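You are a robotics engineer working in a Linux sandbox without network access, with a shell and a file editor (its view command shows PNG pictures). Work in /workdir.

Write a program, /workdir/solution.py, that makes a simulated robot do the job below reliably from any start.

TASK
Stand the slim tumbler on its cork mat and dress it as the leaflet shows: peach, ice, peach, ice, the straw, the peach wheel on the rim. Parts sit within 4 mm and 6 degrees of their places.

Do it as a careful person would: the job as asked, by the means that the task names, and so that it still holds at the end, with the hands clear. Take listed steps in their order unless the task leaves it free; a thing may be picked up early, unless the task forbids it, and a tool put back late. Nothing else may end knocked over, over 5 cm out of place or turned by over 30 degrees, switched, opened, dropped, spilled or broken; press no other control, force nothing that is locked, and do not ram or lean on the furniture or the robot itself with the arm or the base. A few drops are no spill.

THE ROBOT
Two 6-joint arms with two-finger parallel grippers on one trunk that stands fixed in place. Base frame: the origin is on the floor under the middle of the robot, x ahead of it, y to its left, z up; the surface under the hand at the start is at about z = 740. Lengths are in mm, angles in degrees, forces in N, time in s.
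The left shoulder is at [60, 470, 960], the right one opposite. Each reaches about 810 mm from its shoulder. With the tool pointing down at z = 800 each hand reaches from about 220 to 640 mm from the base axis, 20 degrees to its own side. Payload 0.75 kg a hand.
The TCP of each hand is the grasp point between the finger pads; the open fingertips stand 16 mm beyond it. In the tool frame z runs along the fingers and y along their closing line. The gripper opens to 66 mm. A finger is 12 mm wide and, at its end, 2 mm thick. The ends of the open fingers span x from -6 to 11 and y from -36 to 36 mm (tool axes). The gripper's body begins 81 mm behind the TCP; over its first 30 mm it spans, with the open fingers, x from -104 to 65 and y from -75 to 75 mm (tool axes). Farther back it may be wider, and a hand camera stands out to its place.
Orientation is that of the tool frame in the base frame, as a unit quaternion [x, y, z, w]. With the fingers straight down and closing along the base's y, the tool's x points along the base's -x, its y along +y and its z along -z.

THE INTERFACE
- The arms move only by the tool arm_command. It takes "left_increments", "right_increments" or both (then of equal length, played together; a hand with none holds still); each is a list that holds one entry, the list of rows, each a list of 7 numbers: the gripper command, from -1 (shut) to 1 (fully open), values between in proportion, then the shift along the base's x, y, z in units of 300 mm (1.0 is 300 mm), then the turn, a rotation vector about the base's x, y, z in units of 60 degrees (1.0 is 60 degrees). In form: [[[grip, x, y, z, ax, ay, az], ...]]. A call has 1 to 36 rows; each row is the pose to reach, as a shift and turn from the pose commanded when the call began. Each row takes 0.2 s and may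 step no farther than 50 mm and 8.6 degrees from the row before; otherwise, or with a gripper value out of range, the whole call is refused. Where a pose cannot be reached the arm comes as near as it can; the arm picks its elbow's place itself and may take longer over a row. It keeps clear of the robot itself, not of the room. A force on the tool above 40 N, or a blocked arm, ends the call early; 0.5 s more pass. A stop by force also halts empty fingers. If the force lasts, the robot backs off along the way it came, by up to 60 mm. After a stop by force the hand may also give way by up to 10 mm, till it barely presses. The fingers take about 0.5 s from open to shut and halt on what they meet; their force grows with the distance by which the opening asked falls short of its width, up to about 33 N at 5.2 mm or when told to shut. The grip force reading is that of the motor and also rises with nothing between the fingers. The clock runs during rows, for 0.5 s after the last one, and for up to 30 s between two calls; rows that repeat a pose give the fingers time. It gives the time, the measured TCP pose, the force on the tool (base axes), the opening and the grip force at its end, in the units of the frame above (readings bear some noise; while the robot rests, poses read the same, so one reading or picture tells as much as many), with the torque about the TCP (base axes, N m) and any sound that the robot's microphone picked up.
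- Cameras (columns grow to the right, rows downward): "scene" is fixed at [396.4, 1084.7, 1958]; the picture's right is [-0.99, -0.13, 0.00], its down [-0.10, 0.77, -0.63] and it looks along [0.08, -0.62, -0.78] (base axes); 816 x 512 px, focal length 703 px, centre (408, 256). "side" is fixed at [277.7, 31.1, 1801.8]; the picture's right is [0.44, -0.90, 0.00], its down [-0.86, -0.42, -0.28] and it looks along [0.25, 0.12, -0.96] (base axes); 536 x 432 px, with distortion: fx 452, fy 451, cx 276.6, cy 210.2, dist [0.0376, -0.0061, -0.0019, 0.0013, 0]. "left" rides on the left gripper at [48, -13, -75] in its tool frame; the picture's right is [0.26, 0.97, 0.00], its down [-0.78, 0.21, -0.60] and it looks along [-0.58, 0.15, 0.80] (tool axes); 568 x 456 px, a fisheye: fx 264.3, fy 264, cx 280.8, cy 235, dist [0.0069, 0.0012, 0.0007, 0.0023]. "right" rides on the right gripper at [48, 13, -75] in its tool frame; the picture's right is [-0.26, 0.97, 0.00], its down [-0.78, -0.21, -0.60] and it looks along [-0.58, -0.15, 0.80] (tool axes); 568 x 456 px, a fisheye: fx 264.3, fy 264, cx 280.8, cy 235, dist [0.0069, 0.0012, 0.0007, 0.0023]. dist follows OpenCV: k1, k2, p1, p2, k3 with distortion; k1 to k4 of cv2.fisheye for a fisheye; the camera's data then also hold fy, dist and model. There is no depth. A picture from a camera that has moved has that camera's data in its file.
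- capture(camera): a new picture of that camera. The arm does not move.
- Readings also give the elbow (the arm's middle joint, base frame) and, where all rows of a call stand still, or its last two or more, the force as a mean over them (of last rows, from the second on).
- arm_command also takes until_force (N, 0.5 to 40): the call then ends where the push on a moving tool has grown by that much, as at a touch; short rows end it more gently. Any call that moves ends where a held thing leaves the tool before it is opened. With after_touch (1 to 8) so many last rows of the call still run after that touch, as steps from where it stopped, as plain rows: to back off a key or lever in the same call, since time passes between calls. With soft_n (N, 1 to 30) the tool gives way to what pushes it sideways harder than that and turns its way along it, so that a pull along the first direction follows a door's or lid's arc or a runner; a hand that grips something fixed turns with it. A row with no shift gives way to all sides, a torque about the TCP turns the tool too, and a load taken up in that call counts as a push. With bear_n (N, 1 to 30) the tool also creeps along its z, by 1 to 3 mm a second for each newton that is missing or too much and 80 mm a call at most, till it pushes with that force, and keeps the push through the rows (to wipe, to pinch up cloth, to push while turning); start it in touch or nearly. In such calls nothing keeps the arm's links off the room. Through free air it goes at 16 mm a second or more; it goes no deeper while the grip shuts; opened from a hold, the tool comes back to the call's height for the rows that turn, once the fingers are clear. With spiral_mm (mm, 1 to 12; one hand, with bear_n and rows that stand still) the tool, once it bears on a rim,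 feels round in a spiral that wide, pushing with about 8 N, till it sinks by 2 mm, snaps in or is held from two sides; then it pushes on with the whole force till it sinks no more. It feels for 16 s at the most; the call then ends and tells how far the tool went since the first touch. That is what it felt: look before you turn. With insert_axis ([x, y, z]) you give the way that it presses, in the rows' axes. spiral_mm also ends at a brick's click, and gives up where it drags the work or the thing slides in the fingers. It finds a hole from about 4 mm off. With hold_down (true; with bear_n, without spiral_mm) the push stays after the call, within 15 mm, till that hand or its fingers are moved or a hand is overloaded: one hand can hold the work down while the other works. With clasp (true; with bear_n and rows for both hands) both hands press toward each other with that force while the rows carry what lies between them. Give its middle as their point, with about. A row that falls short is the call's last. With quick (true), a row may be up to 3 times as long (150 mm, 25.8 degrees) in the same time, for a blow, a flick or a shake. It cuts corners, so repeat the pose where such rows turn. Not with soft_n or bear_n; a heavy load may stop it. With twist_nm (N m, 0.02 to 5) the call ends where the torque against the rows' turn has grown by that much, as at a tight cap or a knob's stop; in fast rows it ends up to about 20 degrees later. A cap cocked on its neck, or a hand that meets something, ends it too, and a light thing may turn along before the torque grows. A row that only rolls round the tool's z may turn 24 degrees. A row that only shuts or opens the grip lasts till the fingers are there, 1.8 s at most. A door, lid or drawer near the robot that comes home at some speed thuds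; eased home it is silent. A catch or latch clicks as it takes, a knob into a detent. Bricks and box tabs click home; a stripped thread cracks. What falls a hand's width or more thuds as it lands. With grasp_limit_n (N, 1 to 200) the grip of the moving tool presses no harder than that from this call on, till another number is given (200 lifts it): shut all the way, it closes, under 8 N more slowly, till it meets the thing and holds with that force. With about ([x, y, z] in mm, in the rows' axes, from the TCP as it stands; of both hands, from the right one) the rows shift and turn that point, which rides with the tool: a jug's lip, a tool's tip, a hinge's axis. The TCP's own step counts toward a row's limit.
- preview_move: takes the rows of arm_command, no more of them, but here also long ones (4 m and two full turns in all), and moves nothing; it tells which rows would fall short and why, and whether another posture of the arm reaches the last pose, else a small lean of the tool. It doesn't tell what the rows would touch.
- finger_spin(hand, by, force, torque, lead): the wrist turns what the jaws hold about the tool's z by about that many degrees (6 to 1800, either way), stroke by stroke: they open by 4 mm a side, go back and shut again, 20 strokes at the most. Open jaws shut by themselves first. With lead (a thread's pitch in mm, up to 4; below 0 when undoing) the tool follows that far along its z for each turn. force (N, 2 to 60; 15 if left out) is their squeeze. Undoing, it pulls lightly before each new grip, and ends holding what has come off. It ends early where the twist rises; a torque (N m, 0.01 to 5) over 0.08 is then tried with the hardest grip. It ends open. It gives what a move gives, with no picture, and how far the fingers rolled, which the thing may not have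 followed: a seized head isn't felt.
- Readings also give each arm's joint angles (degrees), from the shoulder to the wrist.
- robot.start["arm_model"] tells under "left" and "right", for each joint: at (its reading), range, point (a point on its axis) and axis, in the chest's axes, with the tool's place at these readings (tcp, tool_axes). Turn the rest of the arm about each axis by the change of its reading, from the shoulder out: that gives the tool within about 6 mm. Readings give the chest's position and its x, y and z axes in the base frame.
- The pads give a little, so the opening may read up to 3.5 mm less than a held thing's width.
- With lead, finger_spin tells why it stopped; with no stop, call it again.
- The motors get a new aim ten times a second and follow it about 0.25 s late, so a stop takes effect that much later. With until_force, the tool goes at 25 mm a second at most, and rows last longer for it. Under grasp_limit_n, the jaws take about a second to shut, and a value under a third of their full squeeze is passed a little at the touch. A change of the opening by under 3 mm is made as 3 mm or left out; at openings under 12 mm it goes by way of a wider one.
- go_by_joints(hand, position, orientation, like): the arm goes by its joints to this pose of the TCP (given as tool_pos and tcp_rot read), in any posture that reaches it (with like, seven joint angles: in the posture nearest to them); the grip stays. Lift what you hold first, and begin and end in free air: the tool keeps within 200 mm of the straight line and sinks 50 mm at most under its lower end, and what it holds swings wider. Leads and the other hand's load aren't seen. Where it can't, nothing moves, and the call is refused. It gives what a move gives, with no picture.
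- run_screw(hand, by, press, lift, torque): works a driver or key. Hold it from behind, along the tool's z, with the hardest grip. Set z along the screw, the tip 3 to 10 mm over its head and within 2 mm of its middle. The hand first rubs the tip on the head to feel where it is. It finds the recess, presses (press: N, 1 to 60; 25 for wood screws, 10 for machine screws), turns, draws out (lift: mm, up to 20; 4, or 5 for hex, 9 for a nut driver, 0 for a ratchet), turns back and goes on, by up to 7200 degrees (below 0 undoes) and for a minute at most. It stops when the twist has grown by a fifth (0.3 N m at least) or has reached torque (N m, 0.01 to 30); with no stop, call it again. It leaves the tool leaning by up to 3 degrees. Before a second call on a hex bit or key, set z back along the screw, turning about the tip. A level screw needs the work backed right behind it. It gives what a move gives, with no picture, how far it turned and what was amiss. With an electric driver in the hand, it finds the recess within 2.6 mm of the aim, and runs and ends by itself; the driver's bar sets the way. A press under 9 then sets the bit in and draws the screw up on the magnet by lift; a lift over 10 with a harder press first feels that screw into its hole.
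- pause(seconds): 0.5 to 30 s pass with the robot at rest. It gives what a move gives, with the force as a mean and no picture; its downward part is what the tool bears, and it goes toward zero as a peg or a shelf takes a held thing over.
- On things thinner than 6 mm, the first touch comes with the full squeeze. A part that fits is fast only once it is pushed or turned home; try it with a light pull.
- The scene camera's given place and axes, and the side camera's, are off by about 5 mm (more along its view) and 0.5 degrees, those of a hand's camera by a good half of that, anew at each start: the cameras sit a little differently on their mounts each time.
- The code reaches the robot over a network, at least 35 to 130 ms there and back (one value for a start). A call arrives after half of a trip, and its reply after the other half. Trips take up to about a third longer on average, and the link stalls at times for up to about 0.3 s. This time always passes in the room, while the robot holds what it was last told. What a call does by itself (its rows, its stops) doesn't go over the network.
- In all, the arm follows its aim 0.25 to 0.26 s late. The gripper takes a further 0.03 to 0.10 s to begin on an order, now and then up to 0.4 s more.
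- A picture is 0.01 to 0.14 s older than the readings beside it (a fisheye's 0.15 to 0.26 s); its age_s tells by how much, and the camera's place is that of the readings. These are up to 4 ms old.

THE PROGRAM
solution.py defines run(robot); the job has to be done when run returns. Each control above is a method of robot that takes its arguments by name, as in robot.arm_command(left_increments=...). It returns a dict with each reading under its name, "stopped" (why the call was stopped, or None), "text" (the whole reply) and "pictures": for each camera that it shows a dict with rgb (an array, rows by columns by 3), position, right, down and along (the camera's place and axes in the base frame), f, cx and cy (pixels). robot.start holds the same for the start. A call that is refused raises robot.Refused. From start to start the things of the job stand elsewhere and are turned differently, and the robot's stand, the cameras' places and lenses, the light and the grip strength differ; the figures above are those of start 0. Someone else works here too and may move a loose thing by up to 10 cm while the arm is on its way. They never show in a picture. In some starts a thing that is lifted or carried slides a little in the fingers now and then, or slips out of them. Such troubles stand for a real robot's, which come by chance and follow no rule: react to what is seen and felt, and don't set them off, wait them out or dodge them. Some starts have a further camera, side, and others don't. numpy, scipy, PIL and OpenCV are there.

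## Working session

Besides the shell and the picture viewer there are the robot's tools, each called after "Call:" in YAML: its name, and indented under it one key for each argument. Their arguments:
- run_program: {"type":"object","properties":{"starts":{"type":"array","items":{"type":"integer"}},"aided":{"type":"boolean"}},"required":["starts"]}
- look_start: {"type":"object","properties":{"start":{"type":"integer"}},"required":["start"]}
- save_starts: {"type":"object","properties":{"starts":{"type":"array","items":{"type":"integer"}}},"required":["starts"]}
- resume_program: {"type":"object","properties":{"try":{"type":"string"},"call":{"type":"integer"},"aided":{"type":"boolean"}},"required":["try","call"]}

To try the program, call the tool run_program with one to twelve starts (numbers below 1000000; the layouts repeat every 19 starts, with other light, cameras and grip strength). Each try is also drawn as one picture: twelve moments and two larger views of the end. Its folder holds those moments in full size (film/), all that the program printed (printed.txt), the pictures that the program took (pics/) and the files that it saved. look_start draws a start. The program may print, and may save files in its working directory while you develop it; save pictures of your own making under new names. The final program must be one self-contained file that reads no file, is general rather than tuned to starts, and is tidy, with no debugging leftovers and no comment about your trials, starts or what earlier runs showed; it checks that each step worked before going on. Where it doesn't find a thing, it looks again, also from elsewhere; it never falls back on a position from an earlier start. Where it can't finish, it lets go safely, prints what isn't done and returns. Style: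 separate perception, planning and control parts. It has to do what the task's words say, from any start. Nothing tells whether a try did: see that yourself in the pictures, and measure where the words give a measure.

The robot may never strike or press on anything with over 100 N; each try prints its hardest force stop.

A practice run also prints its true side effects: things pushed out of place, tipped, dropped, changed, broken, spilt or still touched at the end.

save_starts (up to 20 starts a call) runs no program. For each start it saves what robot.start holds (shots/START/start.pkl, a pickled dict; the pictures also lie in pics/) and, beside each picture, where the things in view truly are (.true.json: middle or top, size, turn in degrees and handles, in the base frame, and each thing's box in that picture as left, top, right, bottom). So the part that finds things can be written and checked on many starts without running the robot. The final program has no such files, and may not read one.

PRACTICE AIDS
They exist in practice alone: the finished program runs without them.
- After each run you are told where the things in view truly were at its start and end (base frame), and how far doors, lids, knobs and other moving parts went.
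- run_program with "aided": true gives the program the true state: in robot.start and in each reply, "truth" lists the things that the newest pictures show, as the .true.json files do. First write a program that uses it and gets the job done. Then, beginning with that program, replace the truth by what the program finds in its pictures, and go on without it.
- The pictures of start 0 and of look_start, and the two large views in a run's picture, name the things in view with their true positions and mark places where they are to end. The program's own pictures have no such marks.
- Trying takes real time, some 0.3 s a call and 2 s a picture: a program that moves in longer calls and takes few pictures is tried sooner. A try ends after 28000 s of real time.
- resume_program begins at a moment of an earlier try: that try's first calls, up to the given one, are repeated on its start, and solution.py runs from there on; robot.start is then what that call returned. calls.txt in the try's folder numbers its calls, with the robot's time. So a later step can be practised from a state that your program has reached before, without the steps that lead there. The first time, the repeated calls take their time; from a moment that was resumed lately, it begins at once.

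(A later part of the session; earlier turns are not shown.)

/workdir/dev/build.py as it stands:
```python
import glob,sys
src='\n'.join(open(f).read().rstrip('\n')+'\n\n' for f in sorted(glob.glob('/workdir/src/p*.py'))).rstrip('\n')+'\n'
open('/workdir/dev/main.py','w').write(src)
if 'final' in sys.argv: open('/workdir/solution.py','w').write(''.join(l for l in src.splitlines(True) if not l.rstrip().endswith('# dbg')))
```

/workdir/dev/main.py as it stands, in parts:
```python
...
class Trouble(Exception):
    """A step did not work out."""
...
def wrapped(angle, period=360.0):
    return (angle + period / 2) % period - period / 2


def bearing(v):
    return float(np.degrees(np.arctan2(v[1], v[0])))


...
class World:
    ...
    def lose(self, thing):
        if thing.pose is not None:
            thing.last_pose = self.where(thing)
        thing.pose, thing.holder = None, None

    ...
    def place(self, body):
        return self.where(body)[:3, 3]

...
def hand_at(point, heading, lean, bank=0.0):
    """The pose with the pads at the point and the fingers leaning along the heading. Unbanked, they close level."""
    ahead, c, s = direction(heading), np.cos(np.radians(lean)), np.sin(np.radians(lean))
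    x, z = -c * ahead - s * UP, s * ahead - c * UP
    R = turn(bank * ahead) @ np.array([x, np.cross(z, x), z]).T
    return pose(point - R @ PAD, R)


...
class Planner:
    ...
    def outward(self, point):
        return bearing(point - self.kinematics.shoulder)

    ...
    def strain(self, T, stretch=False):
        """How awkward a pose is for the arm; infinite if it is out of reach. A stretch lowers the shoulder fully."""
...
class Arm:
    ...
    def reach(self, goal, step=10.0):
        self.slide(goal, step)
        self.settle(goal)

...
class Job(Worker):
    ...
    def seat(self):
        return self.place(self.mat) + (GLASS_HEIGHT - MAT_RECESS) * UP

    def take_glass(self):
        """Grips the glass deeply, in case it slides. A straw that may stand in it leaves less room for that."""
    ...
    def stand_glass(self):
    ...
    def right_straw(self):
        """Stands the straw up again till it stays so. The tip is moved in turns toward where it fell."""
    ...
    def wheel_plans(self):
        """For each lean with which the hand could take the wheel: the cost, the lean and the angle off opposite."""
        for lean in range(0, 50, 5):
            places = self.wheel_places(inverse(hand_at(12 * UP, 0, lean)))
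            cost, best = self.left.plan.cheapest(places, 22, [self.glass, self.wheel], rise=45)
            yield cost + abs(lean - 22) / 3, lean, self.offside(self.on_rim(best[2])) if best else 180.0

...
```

```bash
cd /workdir && diff -r dev/bak129 src | head -250
```

```text
diff -r dev/bak129/p6_job.py src/p6_job.py
319c319
<     def find_glass(self):
---
>     def find_glass(self, allowed=4.5):
322d321
<         allowed = 4.5 if self.left_at_glass(self.straw) else 3.2 + 0.15 * self.attempt
329a329,337
>     def centre_glass(self):
>         """Filling may shift the glass by more than shows from right above. That is put right before the straw comes."""
>         self.find(self.glass)
>         if self.glass.holder is None:
>             self.world.loosen(self.glass.span, [2, 2, 0, 0, 0, 0])
>             self.view(self.left, self.place(self.glass), 290)
>         print("centre?", self.glass_offset())  # dbg
>         self.find_glass(2.7 + 0.2 * self.attempt)
> 
643,644c651,652
<     def add_wheel(self):
<         arm, wheel, glass = self.left, self.wheel, self.glass
---
>     def on_rim(self, side, height=0.0):
>         return self.place(self.glass) + RIM_RADIUS * direction(side) + (WHEEL_RADIUS - WHEEL_SLIT + height) * UP
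646,647c654,665
<         def on_rim(side, height):
<             return self.place(glass) + RIM_RADIUS * direction(side) + (WHEEL_RADIUS - WHEEL_SLIT + height) * UP
---
>     def wheel_places(self, held):
>         """The options for a held wheel: cost, the hand's pose, the side of the rim and the hand's heading."""
>         opposite = bearing(self.place(self.glass) - self.place(self.straw))
>         return [(1.5 * abs(side - opposite), holding(held, pose(self.on_rim(side)), side + flip), side, side + flip)
>                 for side, flip in itertools.product(opposite + np.arange(-45, 46, 3), (0, 180))]
> 
>     def wheel_plans(self):
>         """For each lean with which the hand could take the wheel: the cost, the lean and the angle off opposite."""
>         for lean in range(0, 50, 5):
>             places = self.wheel_places(inverse(hand_at(12 * UP, 0, lean)))
>             cost, best = self.left.plan.cheapest(places, 22, [self.glass, self.wheel], rise=45)
>             yield cost + abs(lean - 22) / 3, lean, self.offside(self.on_rim(best[2])) if best else 180.0
649,652c667,668
<         def places(held):
<             opposite = bearing(self.place(glass) - self.place(self.straw))
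<             return [(1.5 * abs(side - opposite), holding(held, pose(on_rim(side, 0)), side + flip), side, side + flip)
<                     for side, flip in itertools.product(opposite + np.arange(-45, 46, 3), (0, 180))]
---
>     def add_wheel(self):
>         arm, wheel, glass, on_rim = self.left, self.wheel, self.glass, self.on_rim
655,658c671,672
<             T, options = self.where(wheel), []
<             for lean in range(0, 50, 5):
<                 cost, _ = arm.plan.cheapest(places(inverse(hand_at(12 * UP, 0, lean))), 22, [glass, wheel], rise=45)
<                 options += [(abs(lean - 22) / 3 + min(cost, 99), T @ hand_at(12 * UP, flip, lean)) for flip in (0, 180)]
---
>             options = [(min(cost, 99), self.where(wheel) @ hand_at(12 * UP, flip, lean))
>                        for cost, lean, _ in self.wheel_plans() for flip in (0, 180)]
671,672c685,686
<         _, side, heading = arm.plan.choose(places(wheel.pose), 22, [glass], rise=45)
<         self.leeway = self.offside(on_rim(side, 0)) + 7
---
>         _, side, heading = arm.plan.choose(self.wheel_places(wheel.pose), 22, [glass], rise=45)
>         self.leeway = self.offside(on_rim(side)) + 7
682c696
<             print("  wheel", height, round(self.place(wheel)[2] - on_rim(side, 0)[2], 1), wheel.pose[:3, 3], round(wheel.fit.visible, 2), round(wheel.fit.support, 2))  # dbg
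---
>             print("  wheel", height, round(self.place(wheel)[2] - on_rim(side)[2], 1), wheel.pose[:3, 3], round(wheel.fit.visible, 2), round(wheel.fit.support, 2))  # dbg
727c741,742
<                 ("the straw", self.add_straw), ("the wheel", self.add_wheel), ("the last look", self.inspect)]
---
>                 ("the check of the glass", self.centre_glass), ("the straw", self.add_straw),
>                 ("the wheel", self.add_wheel), ("the last look", self.inspect)]
```

```bash
cd /workdir && sed -n 1,260p src/p6_job.py
```

```text
# ======================================================================================
# The job: finding, taking and carrying
# ======================================================================================

@dataclass
class Grip:
    """How a thing is taken."""
    opening: float          # of the fingers on their way in
    width: float            # of the thing between them
    depth: float            # how far the thing stands out over the pads
    force: float = None     # to shut the fingers with; none for a pinch

    @property
    def raised(self):
        """How far the pads lie over the middle of a cube."""
        return self.width / 2 - self.depth


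class Worker:
    """The skills that the steps share."""
    HOMES = {PEACH: "board", WHEEL: "board", ICE: "pan", STRAW: "stand"}
    CLOSE_VIEWS = [(140, 25, 0), (110, 30, 30), (110, 30, -30)]     # height, lean, swing
    LOOKOUTS = {"left": [(540, 310), (450, 90), (560, 520), (620, 130), (400, 300), (400, 520), (580, 700),
                         (400, 720), (720, 480), (680, 290), (320, 160)],
                "right": [(520, -110), (420, -200), (420, 0), (660, -130)]}
    PARKING = {"left": (400, 480), "right": (400, -340)}

    def __init__(self, robot):
        self.robot = robot
        self.world = World(robot.start)
        self.eyes = Eyes(robot, self.world)
        self.arms = {side: Arm(robot, self.world, side) for side in SIDES}
        self.left, self.right = self.arms["left"], self.arms["right"]
        self.things, self.where, self.place = self.world.things, self.world.where, self.world.place
        self.fixed_cameras = [camera for camera in self.world.cameras if camera not in SIDES]
        self.done, self.doubts, self.attempt = set(), {}, 0

    def park(self, arm):
        point = np.array([*self.PARKING[arm.side], 1010.0])
        goal = hand_at(point, arm.plan.outward(point), 15)
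        if length(twist_between(arm.tool, goal)) > 30:
            arm.travel(goal)

    def survey(self):
        """Takes stock with the fixed cameras and from over the middle of the table."""
        large = [self.things[name] for name in ("glass", "mat", "board", "pan", "stand")]
        for camera in self.fixed_cameras:
            self.eyes.look(camera, self.world.develop(camera, self.robot.start["pictures"][camera]))
            for thing in large:
                if thing.pose is None:
                    self.eyes.spot(thing)
        self.park(self.right)
        self.view(self.left, np.array([*self.LOOKOUTS["left"][0], TABLE]), 290)

    def view(self, arm, point, height, lean=15.0, swing=0.0):
        """Looks at a place with a hand's camera, and drops from the world what is plainly not there.

        The right hand sees the left side of the table too poorly to judge it.
        """
        load = self.world.load(arm.side)
        if load is None:
            arm.opening = FULL_WIDTH
        elif load.kind is STRAW:
            height = max(height, GLASS_HEIGHT + STRAW_LENGTH + 10)
        arm.travel(arm.plan.view(point * [1, 1, 0] + TABLE * UP, height, lean, swing))
        for thing, seen in self.eyes.look(arm.side).items():
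            judged = arm is self.left or length((self.place(thing) - point)[:2]) < 130
            if seen is False and judged and thing.holder is None and thing.fit.visible > 0.8 and thing not in self.done:
                print("gone", thing.name, round(thing.fit.support, 2))  # dbg
                self.world.lose(thing)

    def find(self, thing):
        """Searches from one viewpoint after another till the thing's place is known."""
        if thing.pose is None and not any(self.search(thing)):
            raise Trouble(f"the {thing.name} is not to be found")

    def search(self, thing):
        arm = self.right if thing.kind in (STAND, STRAW) else self.left
        small, last = thing.kind in self.HOMES, None if thing.last_pose is None else thing.last_pose[:3, 3]
        if small:
            home = self.things[self.HOMES[thing.kind]]
            for height, lean, swing in self.CLOSE_VIEWS:
                self.find(home)
                self.view(arm, self.place(home), height + 110 * (thing.kind is STRAW), lean, swing)
                if home.pose is not None:
                    self.spot_contents(home)
                yield thing.pose is not None
        elif last is not None:
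            yield self.eyes.spot(thing, around(last, 130))
        if last is not None:
            self.view(arm, last, 200 if small else 290)
            yield self.eyes.spot(thing, around(last, 160))
        for point in self.LOOKOUTS[arm.side]:
            for camera in () if small else self.fixed_cameras:
                self.eyes.look(camera)
                yield self.eyes.spot(thing)
            yield self.look_out(arm, point, thing, 200 if small and arm is self.left else 290)
        if thing.kind in (PEACH, ICE):
            yield self.search_right_side(thing)

    def look_out(self, arm, point, thing, height):
        """Looks for a thing round a point, from another side with each try."""
        point = np.array([*point, TABLE])
        self.view(arm, point, height, swing=(0, 0, 30, -30)[self.attempt % 4])
        return self.eyes.spot(thing, around(point, 200) if thing.kind in self.HOMES else WORK_AREA)

    def search_right_side(self, piece):
        """Looks with the right hand, from over the straw's top, for a piece that has slid across the table."""
        self.park(self.left)
        found = any(self.look_out(self.right, point, piece, 235) for point in self.LOOKOUTS["right"])
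        self.park(self.right)
        return found

    def spot_contents(self, home):
        """Bright light pales the fruit. A pale find will do for the last one on the board, or if all else fails."""
        pale = home.kind is BOARD and (self.things["peach 2"] in self.done or self.attempt > 2)
        least = Eyes.LIKELY if pale else Eyes.SURE
        for name in ("wheel", "peach 1", "peach 2", "ice 1", "ice 2", "straw"):
            thing, point = self.things[name], self.place(home)
            if self.HOMES[thing.kind] == home.name and thing.pose is None and thing not in self.done:
                if thing.kind is STRAW:
                    self.eyes.spot_at(thing, pose(point + (STRAW.height - STAND.height) * UP), [3, 3, 0.3, 2, 2, 0])
                else:
                    self.eyes.spot(thing, around(point, 1.4 * home.kind.radius), self.world.ground(point), least)

    def miss(self, thing):
        if thing.holder is None:
            self.world.lose(thing)
        raise Trouble(f"the {thing.name} is not where it was")

    def verify(self, thing, seen):
        """Fails if a thing was missing in a picture, unless it has been found at this place since such a doubt."""
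        if seen[thing] is False and length(self.place(thing) - self.doubts.get(thing, 0)) > 8:
            self.doubts[thing] = self.place(thing)
            self.miss(thing)

    def confirm(self, arm, thing):
        self.verify(thing, self.eyes.look(arm.side))

    def take(self, arm, thing, choose, grip):
        """Comes in to the hand's pose that choose gives, and shuts the fingers.

        The hand comes down from above, but to the straw along the fingers, which keeps it in sight.
        """
        def backed(distance):
            T = self.where(thing) @ grasp
            return shifted(T, distance * (-T[:3, 2] if thing.kind is STRAW else UP))

        grasp = inverse(self.where(thing)) @ choose()
        arm.opening = FULL_WIDTH
        arm.travel(arm.plan.within_reach(backed(grip.depth + 70)))
        self.world.loosen(thing.span, [1.5, 1.5, 0, 0, 0, 0])
        self.confirm(arm, thing)
        if not grip.force:
            arm.prime()
        arm.opening = grip.opening
        grasp = inverse(self.where(thing)) @ choose()
        for distance in (grip.depth + 35, grip.depth + 12, 0):
            arm.slide(backed(distance), 14.0)
            if distance < grip.depth + 20:
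                arm.settle(backed(distance))
            self.confirm(arm, thing)
        arm.settle(backed(0), across=1.0, down=1.5, angle=1.0)
        held = inverse(arm.tool) @ self.where(thing)
        if grip.force:
            arm.shut(grip.force)
        else:
            arm.pinch(grip.width)
        print("took", thing.name, "off", (held @ grasp)[:3, 3], "width", arm.width)  # dbg
        if not (-5 < arm.width - grip.width < 3 and arm.bears(0.4)):
            arm.open(grip.opening)
            arm.slide(backed(grip.depth + 12), 14.0)
            self.miss(thing)
        self.world.put(thing, centred(held, thing.kind), [0.8, 0.5, 0.8, 0.7, 1.0, 1.0], arm.side)
        arm.held_width = arm.width
        if thing.kind is STRAW:
            self.eyes.stripes = None
            self.check_load(arm)

    def holds(self, arm, thing):
        """Whether the load is still between the pads. A pinched one has to show there, and be felt unless it hangs."""
        if arm.width < 0.6 * arm.held_width:
            return False
        tip = placed(self.where(thing), [STRAW_TIP])
        hangs = thing.kind is STRAW and not any(self.world.inside(name, tip)[0] for name in ("stand", "glass"))
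        return thing.kind not in (WHEEL, STRAW) or self.eyes.shows_load(thing) and (hangs or arm.bears(0.15))

    def check_load(self, arm, target=None):
        """Measures how the load lies in the fingers now, and where the thing is that it goes to."""
        thing = self.world.load(arm.side)
        lever = thing.pose[:3, 3] - PAD
        self.world.loosen(thing.span, [0.05 if thing.kind is STRAW else 0.4, 0.1, 0.6, 0.2, 0.7, 0.2], lever)
        seen = self.eyes.look(arm.side)
        if not self.holds(arm, thing):
            self.world.lose(thing)
            raise Trouble(f"the {thing.name} has slipped out of the fingers")
        if seen[thing] is False and thing.kind is not ICE and self.eyes.spot_slid(thing):
            seen = self.eyes.look(arm.side)
        self.verify(target, seen)

    def set_down(self, arm, near, room=0.0):
        """Lowers the load onto a free place of the table near a point, and lets go."""
        def cost(point):
            gaps = [length((point - self.place(other))[:2]) - other.kind.radius
                    for other in self.world.known() if other is not thing]
            return length((point - near)[:2]) / 20 + (room - min([room, *gaps])) / 4

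        thing = self.world.load(arm.side)
        height = TABLE + 1 - thing.kind.bulk[:, 2].min()
        points = np.array(list(itertools.product(range(400, 640, 40), range(-200, 640, 40), [height])))
        options = [(cost(point) + abs(swing) / 10, holding(thing.pose, pose(point), arm.plan.outward(point) + swing))
                   for point in points for swing in (0, -30, 30)]
        goal = arm.plan.choose(options, FULL_WIDTH)
        arm.travel(shifted(goal, 20 * UP), level=thing.kind is GLASS, step=14.0)
        arm.reach(goal, 6.0)
        arm.open()
        self.world.put(thing, shifted(goal @ thing.pose, -UP), [3, 3, 1, 0.15, 0.15, 5])
        arm.rise(75, 14.0)

    def recover(self):
        """Finds out what the hands still hold."""
        for arm in self.arms.values():
            with suppress(Trouble):
                if self.world.load(arm.side) is not None:
                    self.check_load(arm)
            if self.world.load(arm.side) is None and arm.opening < 15:
                arm.open(arm.width + 10)

    def withdraw(self):
        """Empties the hands and takes them clear."""
        for arm in self.arms.values():
            with suppress(Trouble):
                if self.world.load(arm.side) is not None:
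                    self.set_down(arm, arm.tool[:3, 3])
                arm.open()
                self.park(arm)


# ======================================================================================
# The job: its steps
# ======================================================================================

class Job(Worker):
    TRIES = 8
    PIECES = ("peach 1", "ice 1", "peach 2", "ice 2")
    PIECE_GRIPS = {PEACH: Grip(40, PEACH_SIDE, 11, force=3),
                   ICE: Grip(48, ICE_SIDE, 18, force=5)}    # squeezed hard, ice shoots away when it slips
    GLASS_GRIP = Grip(FULL_WIDTH, 2 * GLASS_RADIUS, 44, force=32)
    STRAW_GRIP = Grip(40, 2 * STRAW_RADIUS, 12)
    WHEEL_GRIP = Grip(30, WHEEL_THICKNESS, 13)

    def __init__(self, robot):
        super().__init__(robot)
        self.glass, self.mat, self.straw, self.wheel = (self.things[n] for n in ("glass", "mat", "straw", "wheel"))
        self.filled, self.obstacles, self.leeway = 0.0, [], 7.0

    def seat(self):
        return self.place(self.mat) + (GLASS_HEIGHT - MAT_RECESS) * UP

    def take_glass(self):
```

```bash
cd /workdir && sed -n 260,520p src/p6_job.py
```

```text
    def take_glass(self):
        """Grips the glass deeply, in case it slides. A straw that may stand in it leaves less room for that."""
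        arm, glass, seat = self.left, self.glass, self.seat
        grip = self.GLASS_GRIP if self.straw.last_pose is None else replace(self.GLASS_GRIP, depth=28)

        def choose():
            point, heading = self.place(glass) - grip.depth * UP, arm.plan.outward(seat())
            options = [(abs(lean - 20) / 3 + abs(swing) / 10 + arm.plan.strain(hand_at(seat(), heading, lean)),
                        hand_at(point, arm.plan.outward(point) + swing, lean))
                       for lean in range(10, 50, 5) for swing in (-30, -15, 0, 15, 30)]
            return arm.plan.choose(options, FULL_WIDTH, [glass])

        self.find(glass)
        self.take(arm, glass, choose, grip)
        arm.rise(26, 10.0)

    def stand_glass(self):
        arm, glass, mat, seat = self.left, self.glass, self.mat, self.seat

        def over_seat(height):
            heading = arm.plan.outward(seat())      # the held glass hangs with its foot a little toward the robot
            return holding(glass.pose, pose(seat() + height * UP + 1.5 * direction(heading)), heading)

        self.find(mat)
        if glass.holder is None:
            self.take_glass()
        self.check_load(arm)
        riders = [thing for thing in (self.straw, self.wheel) if self.left_at_glass(thing)]
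        for thing in riders:
            self.world.loosen(thing.span, [4, 4, 1, 1, 1, 3])
        away = (self.place(glass) - seat()) * [1, 1, 0]
        short_of_mat = shifted(over_seat(22), 88 * unit(away))
        if length(away) > 100 and arm.plan.clearance(short_of_mat, arm.width, riders) > 10:
            arm.travel(short_of_mat, level=True, step=14.0, gap=10.0, ignore=riders)
            self.check_load(arm)        # a glass that has slid down would push the mat away
        arm.travel(over_seat(22), level=True, step=14.0, gap=10.0, ignore=riders)
        for height in (14, 9, 9):
            self.check_load(arm, mat)
            if not self.world.measure_foot(self.eyes.picture) and not riders and self.attempt < self.TRIES / 2:
                self.set_down(arm, seat(), room=80)     # the flat table rights it, the mat's rim would not
                raise Trouble("the glass does not hang upright")
            arm.reach(over_seat(height), 8.0)
        arm.reach(over_seat(3.5), 3.0)
        arm.slide(over_seat(-1.5), 3.0)
        foot = placed(self.where(glass), -GLASS_HEIGHT * UP)
        arm.open()
        self.world.put(glass, pose([*foot[:2], seat()[2]]), [2, 2, 1, 0.15, 0.15, 0])
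        self.world.loosen(mat.span, [1.5, 1.5, 0, 0, 0, 0])
        for height in (16, 60):
            arm.rise(height, 14.0)
            self.confirm(arm, glass)
            self.world.measure_foot(self.eyes.picture)
        if self.filled and not riders:
            self.look_into_glass()
            self.eyes.note_inside()
        print("glass offset", self.place(glass) - seat())  # dbg
        if self.glass_offset() > 1.8 + 0.3 * self.attempt:
            raise Trouble("the glass is not in the middle of its mat")

    def find_glass(self, allowed=4.5):
        """Finds the glass, and stands it back in the middle of its mat if it has moved."""
        self.find(self.glass)
        if not any(map(self.world.load, SIDES)) and self.glass_offset() > allowed:
            self.view(self.left, self.place(self.mat), 290)
            if self.glass_offset() > allowed:
                self.stand_glass()
        elif self.glass.holder is not None:
            self.stand_glass()

    def centre_glass(self):
        """Filling may shift the glass by more than shows from right above. That is put right before the straw comes."""
        self.find(self.glass)
        if self.glass.holder is None:
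            self.world.loosen(self.glass.span, [2, 2, 0, 0, 0, 0])
            self.view(self.left, self.place(self.glass), 290)
        print("centre?", self.glass_offset())  # dbg
        self.find_glass(2.7 + 0.2 * self.attempt)

    def glass_offset(self):
        self.find(self.mat)
        return length((self.place(self.glass) - self.seat())[:2])

    def left_at_glass(self, thing):
        """Whether the thing was let go of, or last seen, at the glass."""
        T = thing.last_pose if thing.pose is None else thing.pose
        return thing.holder is None and T is not None and length(T[:2, 3] - self.place(self.glass)[:2]) < 70

    def look_into_glass(self, aside=0.0):
        if self.world.load("left") is None:
            self.left.opening = FULL_WIDTH
        self.left.travel(self.left.plan.view_down(self.place(self.glass) + 120 * UP + aside))
        self.confirm(self.left, self.glass)

    def has_landed(self, piece):
        """Looks for the piece in the glass, and notes how it lies. Its fall may have shifted the glass."""
        self.world.loosen(self.glass.span, [1, 1, 0, 0, 0, 0])
        self.look_into_glass()
        T = self.eyes.spot_in_glass(piece, GLASS_DEPTH - self.filled - 15)
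        if T is not None:
            self.filled += 30.5
            self.obstacles.append((placed(T, piece.kind.shape), 1.5 if piece.kind is ICE else 0.0))
            self.done.add(piece)
        return T is not None

    def grasps(self, arm, piece, for_drop):
        """The ways to take a piece, with their costs. For the drop, the hand's lean has to suit the glass too."""
        plan, grip, T, rim = arm.plan, self.PIECE_GRIPS[piece.kind], self.where(piece), self.place(self.glass)
        pads, faces, options = T[:3, 3] + grip.raised * UP, bearing(T[:3, 0]) + np.arange(0, 360, 90), []
        for lean in range(0, 55, 6):
            cost = abs(lean - 18) / 3
            if for_drop:
                cost += max(plan.strain(hand_at(rim + height * UP, plan.outward(rim), lean)) for height in (0, 50))
            options += [(cost + askew ** 2 / 24 + abs(bank), hand_at(pads, face + askew, lean, bank))
                        for face in faces for askew in (0, -12, 12, -24, 24) for bank in (0, -9, 9)]
        return options

    def can_take(self, piece, for_drop, ignore=()):
        options, opening = self.grasps(self.left, piece, for_drop), self.PIECE_GRIPS[piece.kind].opening
        return self.left.plan.cheapest(options, opening, [piece, *ignore], stretch=not for_drop)[0] < np.inf

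    def take_piece(self, arm, piece, for_drop):
        grip = self.PIECE_GRIPS[piece.kind]
        self.take(arm, piece, lambda: arm.plan.choose(self.grasps(arm, piece, for_drop), grip.opening, [piece]), grip)
        arm.rise(45)

    def pass_over(self, piece):
        """Has the right hand bring a piece as near to the left arm as it can, to another place with each try."""
        arm = self.right
        if piece.holder is None:
            self.take_piece(arm, piece, for_drop=False)
        self.check_load(arm)
        self.set_down(arm, self.left.plan.kinematics.shoulder + 150 * self.attempt * direction(0))

    def bring_near(self, piece):
        """Moves a piece from an awkward place into the open. If it lies behind the glass, that is set aside for it."""
        arm = self.left

        def in_the_open(swing):
            return arm.plan.kinematics.shoulder + 440 * direction(arm.plan.outward(self.seat()) + swing)

        if self.place(piece)[1] < 50:
            self.find_straw()
            if not self.can_take(piece, for_drop=False):
                self.pass_over(piece)
            self.park(self.right)
        if not self.can_take(piece, for_drop=False) and self.can_take(piece, for_drop=False, ignore=[self.glass]):
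            self.take_glass()
            self.check_load(arm)
            self.set_down(arm, in_the_open(40))
        self.take_piece(arm, piece, for_drop=False)
        self.check_load(arm)
        self.set_down(arm, in_the_open(18))
        self.find_glass()

    def add_piece(self, piece):
        arm, glass, grip = self.left, self.glass, self.PIECE_GRIPS[piece.kind]

        def over_glass(height):
            """The piece's middle is this high over the rim, or higher, so that the fingertips stay outside."""
            rim = self.place(glass)
            T = holding(piece.pose, pose(rim + height * UP), arm.plan.outward(rim))
            fingers = placed(T, np.vstack([finger_part(grip.opening, sign, 0) for sign in (-1, 1)]))
            return shifted(T, max(rim[2] - fingers[:, 2].min(), 0) * UP)

        if piece.holder == "right":
            self.pass_over(piece)
        self.park(self.right)
        self.find(glass)
        if glass.holder is None and piece.pose is None and self.left_at_glass(piece) and self.has_landed(piece):
            return
        self.find_glass()
        if piece.holder is None:
            self.find(piece)
            if not self.can_take(piece, for_drop=True):
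                self.bring_near(piece)
            self.take_piece(arm, piece, for_drop=True)
        self.check_load(arm)
        arm.travel(over_glass(52))
        for height in (26, 26, 11, 0):
            self.check_load(arm, glass)
            arm.reach(over_glass(height))
        self.release_piece(piece)
        if not self.has_landed(piece):
            raise Trouble(f"the {piece.name} has not landed in the glass")

    def release_piece(self, piece):
        """Lets a piece fall into the glass. Fingers that spread against its wall would lift it, so they go up first."""
        arm, opening = self.left, self.PIECE_GRIPS[piece.kind].width + 9
        for _ in range(4):
            arm.open(opening)
            print("released", piece.name, opening, arm.width)  # dbg
            if arm.width > opening - 2:
                break
            arm.open(arm.width - 5)
            arm.rise(5, 3.0)
        self.world.lose(piece)
        arm.rise(35, 12.0)

    def find_straw(self):
        stand = self.things["stand"]
        self.park(self.left)
        self.find(stand)
        self.view(self.right, self.place(stand), 220, 30, 30)   # a single view tells too little of this arm's errors
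        self.find(self.straw)

    def fetch_straw(self):
        arm, straw = self.right, self.straw

        def choose():
            T = self.where(straw)
            heading = arm.plan.outward(T[:3, 3]) - bearing(T[:3, 0])
            options = [(abs(swing - 30) / 10 + abs(lean - 70) / 5, T @ hand_at(0 * UP, heading + swing, lean))
                       for swing in range(-45, 61, 15) for lean in (60, 70)]
            return arm.plan.choose(options, 40, [straw], rise=110)

        self.find_straw()
        self.take(arm, straw, choose, self.STRAW_GRIP)
        for _ in range(3):
            arm.slide(shifted(arm.tool, 24 * self.where(straw)[:3, 2]), 8.0)
            self.check_load(arm)

    def hand_over(self):
        giver, taker, straw = self.right, self.left, self.straw
        meeting = pose((420, 0, 930), turn(25 * direction(190)))
        giver.travel(holding(straw.pose, meeting, 90))
        self.check_load(giver)
        self.world.loosen(straw.span, [6, 6, 6, 1, 1, 1])      # the two arms may disagree

        def choose():
            T = self.where(straw)
            facing = heading_of(inverse(T) @ giver.tool) + 180
            return T @ hand_at((STRAW_LENGTH / 2 - self.STRAW_GRIP.depth) * UP, facing, 29)

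        self.take(taker, straw, choose, self.STRAW_GRIP)
        giver.open(30)
        giver.slide(giver.tool @ pose((0, 0, -50)), 14.0)
        giver.opening = FULL_WIDTH
        self.park(giver)

    def straw_depth(self):
        """How deep the straw's tip is in the glass; zero if it is outside."""
        tip = placed(self.where(self.straw), [STRAW_TIP])
        return (self.place(self.glass)[2] - tip[0, 2]) * self.world.inside("glass", tip)[0]

    def sink_straw(self, side):
        """Slides the straw down along the wall till it stops."""
        arm, straw, glass = self.left, self.straw, self.glass
        out = direction(side)

        def upright(depth):
            centre = self.place(glass) + 18 * out + (STRAW_LENGTH / 2 - depth) * UP
            return holding(straw.pose, pose(centre), arm.plan.outward(centre))

        self.check_load(arm)
        arm.travel(upright(-25))
        for depth in (-8, -8, 8):
            self.check_load(arm, glass)
            arm.reach(upright(depth), 7.0)
        entry = shifted(upright(0), 2.5 * out - self.place(glass))
        room = placed(entry, PAD)[2] - 14
        start, slid = straw.pose, 0.0
```

```bash
cd /workdir && sed -n 520,760p src/p6_job.py
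```

```text
        start, slid = straw.pose, 0.0
        for depth in [*np.arange(9, min(GLASS_DEPTH + 4, room), 11.5), min(GLASS_DEPTH + 4, room)]:
            goal = shifted(entry, self.place(glass) - depth * UP)
            goal = swung(goal, placed(goal, PAD), (1.8 + depth / 60) * np.cross(out, UP))
            arm.slide(goal, 6.0, rest=1)
            arm.settle(goal, across=1.5, down=5.0, angle=1.0, tries=2)
            self.check_load(arm)
            before, slid = slid, placed(inverse(start), PAD)[2] - placed(inverse(straw.pose), PAD)[2]
            print("  straw", depth, round(self.straw_depth(), 1), "slid", round(slid, 1), round(straw.fit.support, 2))  # dbg
            if slid - before > 3 or slid > 7:
                break
        if self.straw_depth() < GLASS_DEPTH - 20:
            self.obstacles.append((ring(4, 0) + GLASS_BORE * out, 0.0))
            arm.rise(depth + 20, 10.0)
            raise Trouble("a piece is in the straw's way")

    def stand_straw(self, side):
        """Stands the held straw upright at the wall on this side, and lets go.

        It can swivel between the pads. So they close along the wall, and lean its tip against it
        to straighten it, before they take it in to its place.
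        """
        arm, straw, glass = self.left, self.straw, self.glass
        out = direction(side)

        def upright(heading, play, height):
            tip = self.place(glass) + (GLASS_BORE - STRAW_RADIUS - play) * out + (height - GLASS_DEPTH) * UP
            goal = holding(centred(straw.pose, STRAW), pose(tip - STRAW_TIP), heading)
            pads, swivel = placed(goal, PAD), goal[:3, 1]
            goal = swung(goal, pads, 1.5 * np.sign(np.cross(out, UP) @ swivel) * swivel)
            return shifted(goal, max(self.place(glass)[2] + 10 - pads[2], 0) * UP)

        options = [(max(abs(wrapped(heading - side, 180)) - 25, 0) / 5 + abs(swing) / 30,
                    upright(heading, 2, 3), heading)
                   for swing in range(-60, 61, 10) for heading in [heading_of(arm.tool) + swing]]
        lifted, heading = arm.plan.choose(options, 14, [glass], rise=35)
        print("stand", round(side), round(wrapped(heading - side, 180)), round(wrapped(heading - heading_of(arm.tool))))  # dbg
        arm.slide(lifted, 6.0)
        self.check_load(arm, glass)
        goal = upright(heading, 0.5, 4)
        for shift in (0, -2 * out, -2 * out - 6 * UP):
            arm.slide(shifted(goal, shift), 3.0)
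            arm.settle(shifted(goal, shift), across=0.5, down=1.5, angle=0.5, tries=4)
        self.check_load(arm)
        self.release_straw()

    def release_straw(self):
        arm, straw = self.left, self.straw
        arm.open(14)
        self.world.lose(straw)
        arm.rise(35, 8.0)
        arm.open()

    def straw_in_glass(self):
        """Looks for the straw in the glass from over the far side. A second look from aside shows all its lean."""
        straw = self.straw
        self.world.lose(straw)
        far = bearing(self.place(self.glass) - straw.last_pose[:3, 3])
        self.look_into_glass(20 * direction(far))
        if self.eyes.spot_straw_in_glass(straw):
            self.look_into_glass(20 * direction(far + 100))
            print("lean", round(angle_between(straw.pose[:3, 2], UP), 1), round(straw.fit.support, 2))  # dbg
        return straw.pose is not None

    def straw_lean(self):
        if not self.straw_in_glass():
            raise Trouble("the straw does not show in the glass")
        return angle_between(self.straw.pose[:3, 2], UP)

    def right_straw(self):
        """Stands the straw up again till it stays so. The tip is moved in turns toward where it fell."""
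        arm, straw = self.left, self.straw

        def choose():
            T = self.where(straw)
            heading, top = arm.plan.outward(T[:3, 3]) - bearing(T[:3, 0]), STRAW_LENGTH / 2 - self.STRAW_GRIP.depth
            options = [(abs(swing) / 10, T @ hand_at(top * UP, heading + swing, 29)) for swing in (0, -20, 20)]
            return arm.plan.choose(options, 40, [straw], rise=30)

        for allowed, height in zip((2.2, 2.2, 2.2, 2.5, 3.5, 4.5, 4.5, 4.5), itertools.cycle((30, 60, 0, 90))):
            if self.straw_lean() < allowed:
                arm.wait(20)
                if self.straw_lean() < allowed:
                    return
            side = bearing(placed(straw.pose, STRAW_TIP + height * UP) - self.place(self.glass))
            with suppress(Trouble):
                self.take(arm, straw, choose, self.STRAW_GRIP)
                self.stand_straw(side)
            if arm.opening < 15:
                self.release_straw()

    def add_straw(self):
        straw = self.straw
        self.find_glass()
        if not (self.left_at_glass(straw) and self.straw_in_glass()):
            if straw.holder is None:
                self.fetch_straw()
            if straw.holder == "right":
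                self.hand_over()
            side = straw_gap(self.obstacles, self.left.plan.outward(self.place(self.glass)))
            if self.straw_depth() < GLASS_DEPTH - 20:
                self.sink_straw(side)
            self.stand_straw(side)
        self.right_straw()
        self.done.add(straw)

    def wheel_is_seated(self):
        T = self.where(self.wheel)
        offset = T[:3, 3] - self.place(self.glass)
        error = length([length(offset[:2]) - RIM_RADIUS, offset[2] - WHEEL_RADIUS + WHEEL_SLIT])
        askew = angle_between(np.cross(offset, UP), T[:3, 1])
        if error < 20: print("wheel seat", round(length(offset[:2]), 1), round(offset[2], 1), round(wrapped(bearing(T[:3, 0]) - bearing(offset), 180), 1), round(min(askew, 180 - askew), 1))  # dbg
        return error < 3.5 and min(askew, 180 - askew) < 5.5

    def offside(self, point):
        """How far round the rim a point is from the side opposite the straw."""
        middle = self.place(self.glass)
        return abs(wrapped(bearing(point - middle) - bearing(middle - self.place(self.straw))))

    def wheel_is_placed(self):
        """Finds the wheel, and tells whether it sits on the rim as nearly opposite the straw as was in reach."""
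        wheel = self.wheel
        if self.straw.pose is None:
            self.straw_lean()
        if wheel.pose is None and self.left_at_glass(wheel):
            self.look_into_glass()
            self.eyes.spot_at(wheel, wheel.last_pose, [4, 4, 4, 3, 3, 6])
        self.find(wheel)
        print("offside", round(self.offside(self.place(wheel)), 1), self.leeway)  # dbg
        return wheel.holder is None and self.wheel_is_seated() and self.offside(self.place(wheel)) < self.leeway

    def on_rim(self, side, height=0.0):
        return self.place(self.glass) + RIM_RADIUS * direction(side) + (WHEEL_RADIUS - WHEEL_SLIT + height) * UP

    def wheel_places(self, held):
        """The options for a held wheel: cost, the hand's pose, the side of the rim and the hand's heading."""
        opposite = bearing(self.place(self.glass) - self.place(self.straw))
        return [(1.5 * abs(side - opposite), holding(held, pose(self.on_rim(side)), side + flip), side, side + flip)
                for side, flip in itertools.product(opposite + np.arange(-45, 46, 3), (0, 180))]

    def wheel_plans(self):
        """For each lean with which the hand could take the wheel: the cost, the lean and the angle off opposite."""
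        for lean in range(0, 50, 5):
            places = self.wheel_places(inverse(hand_at(12 * UP, 0, lean)))
            cost, best = self.left.plan.cheapest(places, 22, [self.glass, self.wheel], rise=45)
            yield cost + abs(lean - 22) / 3, lean, self.offside(self.on_rim(best[2])) if best else 180.0

    def add_wheel(self):
        arm, wheel, glass, on_rim = self.left, self.wheel, self.glass, self.on_rim

        def choose():
            options = [(min(cost, 99), self.where(wheel) @ hand_at(12 * UP, flip, lean))
                       for cost, lean, _ in self.wheel_plans() for flip in (0, 180)]
            return arm.plan.choose(options, 30, [wheel], rise=40)

        def over_rim(height):
            return holding(wheel.pose, pose(on_rim(side, height)), heading)

        self.find_glass()
        if self.wheel_is_placed():
            return
        if wheel.holder is None:
            self.take(arm, wheel, choose, self.WHEEL_GRIP)
            arm.rise(40, 8.0)
        self.check_load(arm)
        _, side, heading = arm.plan.choose(self.wheel_places(wheel.pose), 22, [glass], rise=45)
        self.leeway = self.offside(on_rim(side)) + 7
        print("wheel side", round(wrapped(side - arm.plan.outward(self.place(glass)))), round(self.leeway - 7), "lean", round(angle_between(-over_rim(0)[:3, 2], UP)))  # dbg
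        arm.travel(over_rim(45))
        for height in (28, 25, 24):
            self.check_load(arm, glass)
            arm.reach(over_rim(height), 5.0)
        for height in (15, 8, 3):
            arm.reach(over_rim(height), 3.0)
            self.world.loosen_along(wheel, 3 * UP)
            self.check_load(arm)
            print("  wheel", height, round(self.place(wheel)[2] - on_rim(side)[2], 1), wheel.pose[:3, 3], round(wheel.fit.visible, 2), round(wheel.fit.support, 2))  # dbg
            if self.place(wheel)[2] > on_rim(side, min(height + 6, WHEEL_SLIT - 2))[2]:
                arm.rise(25, 8.0)
                raise Trouble("the wheel's slit has not taken the rim")
        arm.reach(over_rim(0), 3.0)
        seated = self.where(wheel)
        arm.open(arm.width + 10)
        self.world.put(wheel, seated, [1.5, 1.5, 1.5, 0.7, 0.7, 2])
        arm.rise(35, 8.0)
        arm.open()
        self.confirm(arm, wheel)
        self.look_into_glass()
        self.confirm(arm, wheel)
        if not self.wheel_is_seated():
            raise Trouble("the wheel does not sit right on the rim")

    def inspect(self):
        """Puts right what has come out of place since its step was done, and tells what stays so."""
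        for _ in range(3):
            self.find_glass()
            if self.wheel.holder is None and self.straw_lean() > 4.5:
                self.right_straw()
            if self.wheel_is_placed():
                break
            self.add_wheel()
        if angle_between(self.where(self.straw)[:3, 2], UP) > 6:
            print("Not done: the straw does not stand upright.")
        print("glass offset", self.place(self.glass) - self.seat())  # dbg
        if self.glass_offset() > 4:
            print("Not done: the glass is not in the middle of its mat.")

    def complete(self, step):
        self.doubts.clear()
        for self.attempt in range(self.TRIES):
            try:
                step()
                return True
            except Trouble as trouble:
                print(f"Trying again, as {trouble}.")
                self.recover()
        return False

    def steps(self):
        pieces = [(name, partial(self.add_piece, self.things[name])) for name in self.PIECES]
        return [("the survey", self.survey), ("the glass on its mat", self.stand_glass), *pieces,
                ("the check of the glass", self.centre_glass), ("the straw", self.add_straw),
                ("the wheel", self.add_wheel), ("the last look", self.inspect)]

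    def run(self):
        steps = self.steps()
        for index, (title, step) in enumerate(steps):
            if not self.complete(step):
                print("Not done:", ", ".join(title for title, _ in steps[index:]))
                break
        self.withdraw()
        self.eyes.look("scene")  # dbg


def run(robot):
    Job(robot).run()
```

```bash
cd /workdir && grep -n "def straw_gap" -A22 src/p4_planning.py; ls runs | tail -20; cat runs/129_start132/printed.txt 2>/dev/null | tail; cat dev/x_c135.py; cat dev/stub.py
```

```text
37:def straw_gap(obstacles, outward):
38-    """The side of the glass on which the straw has most room. Obstacles are (points, how far they give way)."""
39-    sides = np.arange(0, 360, 4.0)
40-    hulls = [(cv2.convexHull(points[:, :2].astype(np.float32)), give) for points, give in obstacles]
41-    rooms = np.array([[give - STRAW_RADIUS - cv2.pointPolygonTest(hull, spot[:2], True) for hull, give in hulls]
42-                      for spot in ring(GLASS_BORE - STRAW_RADIUS, 0, len(sides))])
43-    risks = sum(np.roll(np.exp(-rooms / 1.5).sum(1), k) for k in range(-2, 3))
44-    askew = abs(wrapped(sides - outward, 180))      # across the arm, the wheel's place opposite is hard to reach
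45-    risks = risks * np.interp(askew, (55, 70, 80), (1, 2, 8)) + 0.25 * (askew > 45)
46-    print("gap", sides[np.argmin(risks)], rooms[np.argmin(risks)])  # dbg
47-    return float(sides[np.argmin(risks)])
48-
49-
50-@lru_cache(maxsize=64)
51-def hand_boxes(width):
52-    """Boxes round the gripper in the tool frame, as pairs of corners."""
53-    boxes = [((-108, -25, -150), (-30, 25, -80)), ((-42, -75, -140), (42, 75, -80)),
54-             ((35, -28, -110), (66, 28, -62)), ((-38, -38, -240), (38, 38, -140))]
55-    cuts = np.array([[z, *xs, ys[1]] for z, xs, ys in FINGER_CUTS[::-1]])
56-    levels = (16.4, 12, 8, 3, -3, -9, -15, -22, -30, -40, -52, -82)
57-    for z1, z0 in zip(levels, levels[1:]):
58-        x0, x1, thick = (np.interp(z0, cuts[:, 0], column) for column in cuts.T[1:])
59-        boxes += [((x0, width / 2, z0), (x1, width / 2 + thick, z1)),
127_start120
127_start3
127_start8
128_start125
129_start130
129_start131
129_start132
129_start133
129_start134
129_start135
129_start136
129_start137
129_start138
129_start139
129_start140
129_start141
130_start135
131_start135
132_start135
133_start135
Trying again, as the glass does not hang upright.
import harness, numpy as np
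def save(r):
    import main as m
    job=m.Job(r); job.survey(); job.complete(job.stand_glass)
    harness.save_state(m,job,'/workdir/dev/c135.pkl')
def go(r):
    import main as m
    job=harness.load_state(m,r,'/workdir/dev/c135.pkl'); W=job.world; W.read(r.start)
    for a in job.arms.values(): a.forget_command()
    for n in job.PIECES: W.lose(job.things[n]); job.done.add(job.things[n])
    job.filled=122; g=job.glass
    def show(t): print(t,(job.place(g)-job.seat()).round(1),end='; ')
    show('prior'); home=m.shifted(g.pose,-job.seat())
    W.loosen(g.span,[1,1,0,0,0,0]); job.look_into_glass(); show('down')
    for h,lean,swing in ((290,15,0),(230,20,0),(200,20,0),(230,20,30),(230,20,-30)):
        W.put(g,m.shifted(home,job.seat()),[2,2,0.5,0.15,0.15,0])
        job.view(job.left,job.place(job.mat),h,lean,swing); show(f'\n{h} {lean} {swing}')
        show(f'foot {W.measure_foot(job.eyes.picture)}')
import sys; sys.path.insert(0,'/workdir/dev')
import harness
def run(robot): harness.run(robot,harness.with_states)
```

```bash
cd /workdir && python - <<'EOF'
import sys; sys.path.insert(0,'dev'); from ed import *
sub(p6,'''    def take_glass(self):
        """Grips the glass deeply, in case it slides. A straw that may stand in it leaves less room for that."""''','''    def take_glass(self, twist=0):
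        """Grips the glass deeply, in case it slides. A straw that may stand in it leaves less room for that.

        With the hand twisted by some degrees, the glass comes to stand on its mat turned back by as many.
        """''')
sub(p6,'''            options = [(abs(lean - 20) / 3 + abs(swing) / 10 + arm.plan.strain(hand_at(seat(), heading, lean)),
                        hand_at(point, arm.plan.outward(point) + swing, lean))''','''            options = [(abs(lean - 20) / 3 + abs(swing - twist) / 10 + arm.plan.strain(hand_at(seat(), heading, lean)),
                        hand_at(point, arm.plan.outward(point) + swing, lean))''')
sub(p6,'''raise Trouble("the glass does not hang upright")''','''raise Trouble("the glass is not seen to hang upright")''')
sub(p6,'''        self.filled, self.obstacles, self.leeway = 0.0, [], 7.0''','''        self.filled, self.obstacles, self.leeway, self.turned = 0.0, [], 7.0, False''')
sub(p6,'''        self.right_straw()
        self.done.add(straw)
''','''        self.right_straw()
        print("reach", min(self.wheel_plans()))  # dbg
        if not self.turned and min(self.wheel_plans())[2] > 4:
            self.turn_glass()
        self.done.add(straw)

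    def turn_glass(self):
        """Turns the glass on its mat, so that the rim opposite the straw comes within the hand's reach."""
        middle, self.turned = self.place(self.glass), True
        across = wrapped(bearing(self.place(self.straw) - middle) - self.left.plan.outward(middle), 180)
        self.take_glass(30 * np.sign(across))
        self.world.lose(self.straw)
        self.stand_glass()
        self.right_straw()
''')
EOF
python dev/build.py; awk 'length>120' dev/main.py | grep -v dbg; sed -n 470,510p runs/129_start132/calls.txt | cut -c1-170; sed -n 1,80p dev/harness.py
```

```text
470 565.8 s arm_command
471 565.9 s capture
472 567.2 s arm_command
473 569.2 s arm_command
474 570.6 s arm_command
475 573.8 s arm_command
476 573.9 s capture
477 577.5 s arm_command
478 577.5 s capture
479 598.2 s pause
480 599.6 s arm_command
481 599.7 s capture
482 603.4 s arm_command
483 603.5 s capture
484 611.7 s arm_command
485 613.1 s arm_command
486 613.1 s capture
487 614.5 s arm_command
488 615.6 s arm_command
489 617.2 s arm_command
490 618.4 s arm_command
491 620.0 s arm_command
492 621.0 s arm_command
493 622.2 s arm_command
494 623.2 s arm_command
495 624.4 s arm_command
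496 626.5 s arm_command
497 626.6 s capture
498 628.1 s arm_command
499 629.1 s arm_command
500 630.1 s arm_command
501 631.0 s arm_command
502 631.1 s capture
503 632.6 s arm_command
504 633.6 s arm_command
505 634.6 s arm_command
506 635.6 s arm_command
507 636.6 s arm_command
508 637.6 s arm_command
509 638.6 s arm_command
510 638.6 s capture
import sys, pickle, shutil, traceback, time, numpy as np, builtins
np.set_printoptions(precision=1,suppress=True,linewidth=190)
QUIET=False
class Stop(BaseException): pass
class Rec:
    def __init__(s,robot): s.r=robot; s.start=robot.start; s.Refused=robot.Refused; s.log=[]
    def __getattr__(s,name):
        def call(**kw):
            try: rep=getattr(s.r,name)(**kw)
            except s.Refused as e: s.log.append((name,kw,('refused',str(e)))); raise
            s.log.append((name,kw,rep))
            if rep.get('stopped'): print('  STOP',rep['stopped'])
            return rep
        return call
def run(robot,entry=None):
    shutil.copy('/workdir/dev/main.py','main_used.py')
    import main
    r=Rec(robot); pr=builtins.print; t0=time.process_time()
    dbg=open('dbg.txt','w')
    def p(*a,**k):
        pr(f'[{len(r.log)}]',*a,file=dbg,flush=True)
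        if not QUIET and 'staged.' not in str(a[0]) and str(a[0]).startswith(('Try','Not','slid')): pr(f'[{len(r.log)}]',*a,**k)
    main.print=p
    try: (entry or main.run)(r)
    except Stop: pass
    except Exception: traceback.print_exc(limit=-3,file=sys.stdout)
    finally:
        pr('calls',len(r.log),'pics',sum(l[0]=='capture' for l in r.log),'cpu',round(time.process_time()-t0))
        pickle.dump((r.start,r.log),open('log.pkl','wb'))

KINDS='MAT GLASS BOARD PAN STAND PEACH ICE WHEEL STRAW'.split()
def save_state(m,job,path):
    class P(pickle.Pickler):
        def persistent_id(s,o):
            if o is job.robot: return 'robot'
            if isinstance(o,m.Kind):
                for k in KINDS:
                    if o is getattr(m,k): return k
    pic=job.eyes.picture; job.eyes.picture=None
    P(open(path,'wb')).dump(job); job.eyes.picture=pic
def load_state(m,robot,path):
    class U(pickle.Unpickler):
        def persistent_load(s,k): return robot if k=='robot' else getattr(m,k)
    return U(open(path,'rb')).load()
def with_states(r):
    import main as m
    orig=m.Job.complete
    def complete(job,step):
        ok=orig(job,step); save_state(m,job,f'state_{len(r.log)}.pkl'); return ok
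    m.Job.complete=complete
    try: m.run(r)
    finally: m.Job.complete=orig
def resumer(path,first,last=99,prep=None):
    def entry(r):
        import main as m
        job=load_state(m,r,path); open('resume.txt','w').write(repr((path,first,last)))
        steps=job.steps; job.steps=lambda:steps()[first:last]
        if prep: prep(m,job)
        orig=m.Job.complete
        def complete(j,step):
            ok=orig(j,step); s=j.__dict__.pop('steps'); save_state(m,j,f'state_{len(r.log)}.pkl'); j.steps=s; return ok
        m.Job.complete=complete
        try: job.run()
        finally: m.Job.complete=orig
    return entry
```

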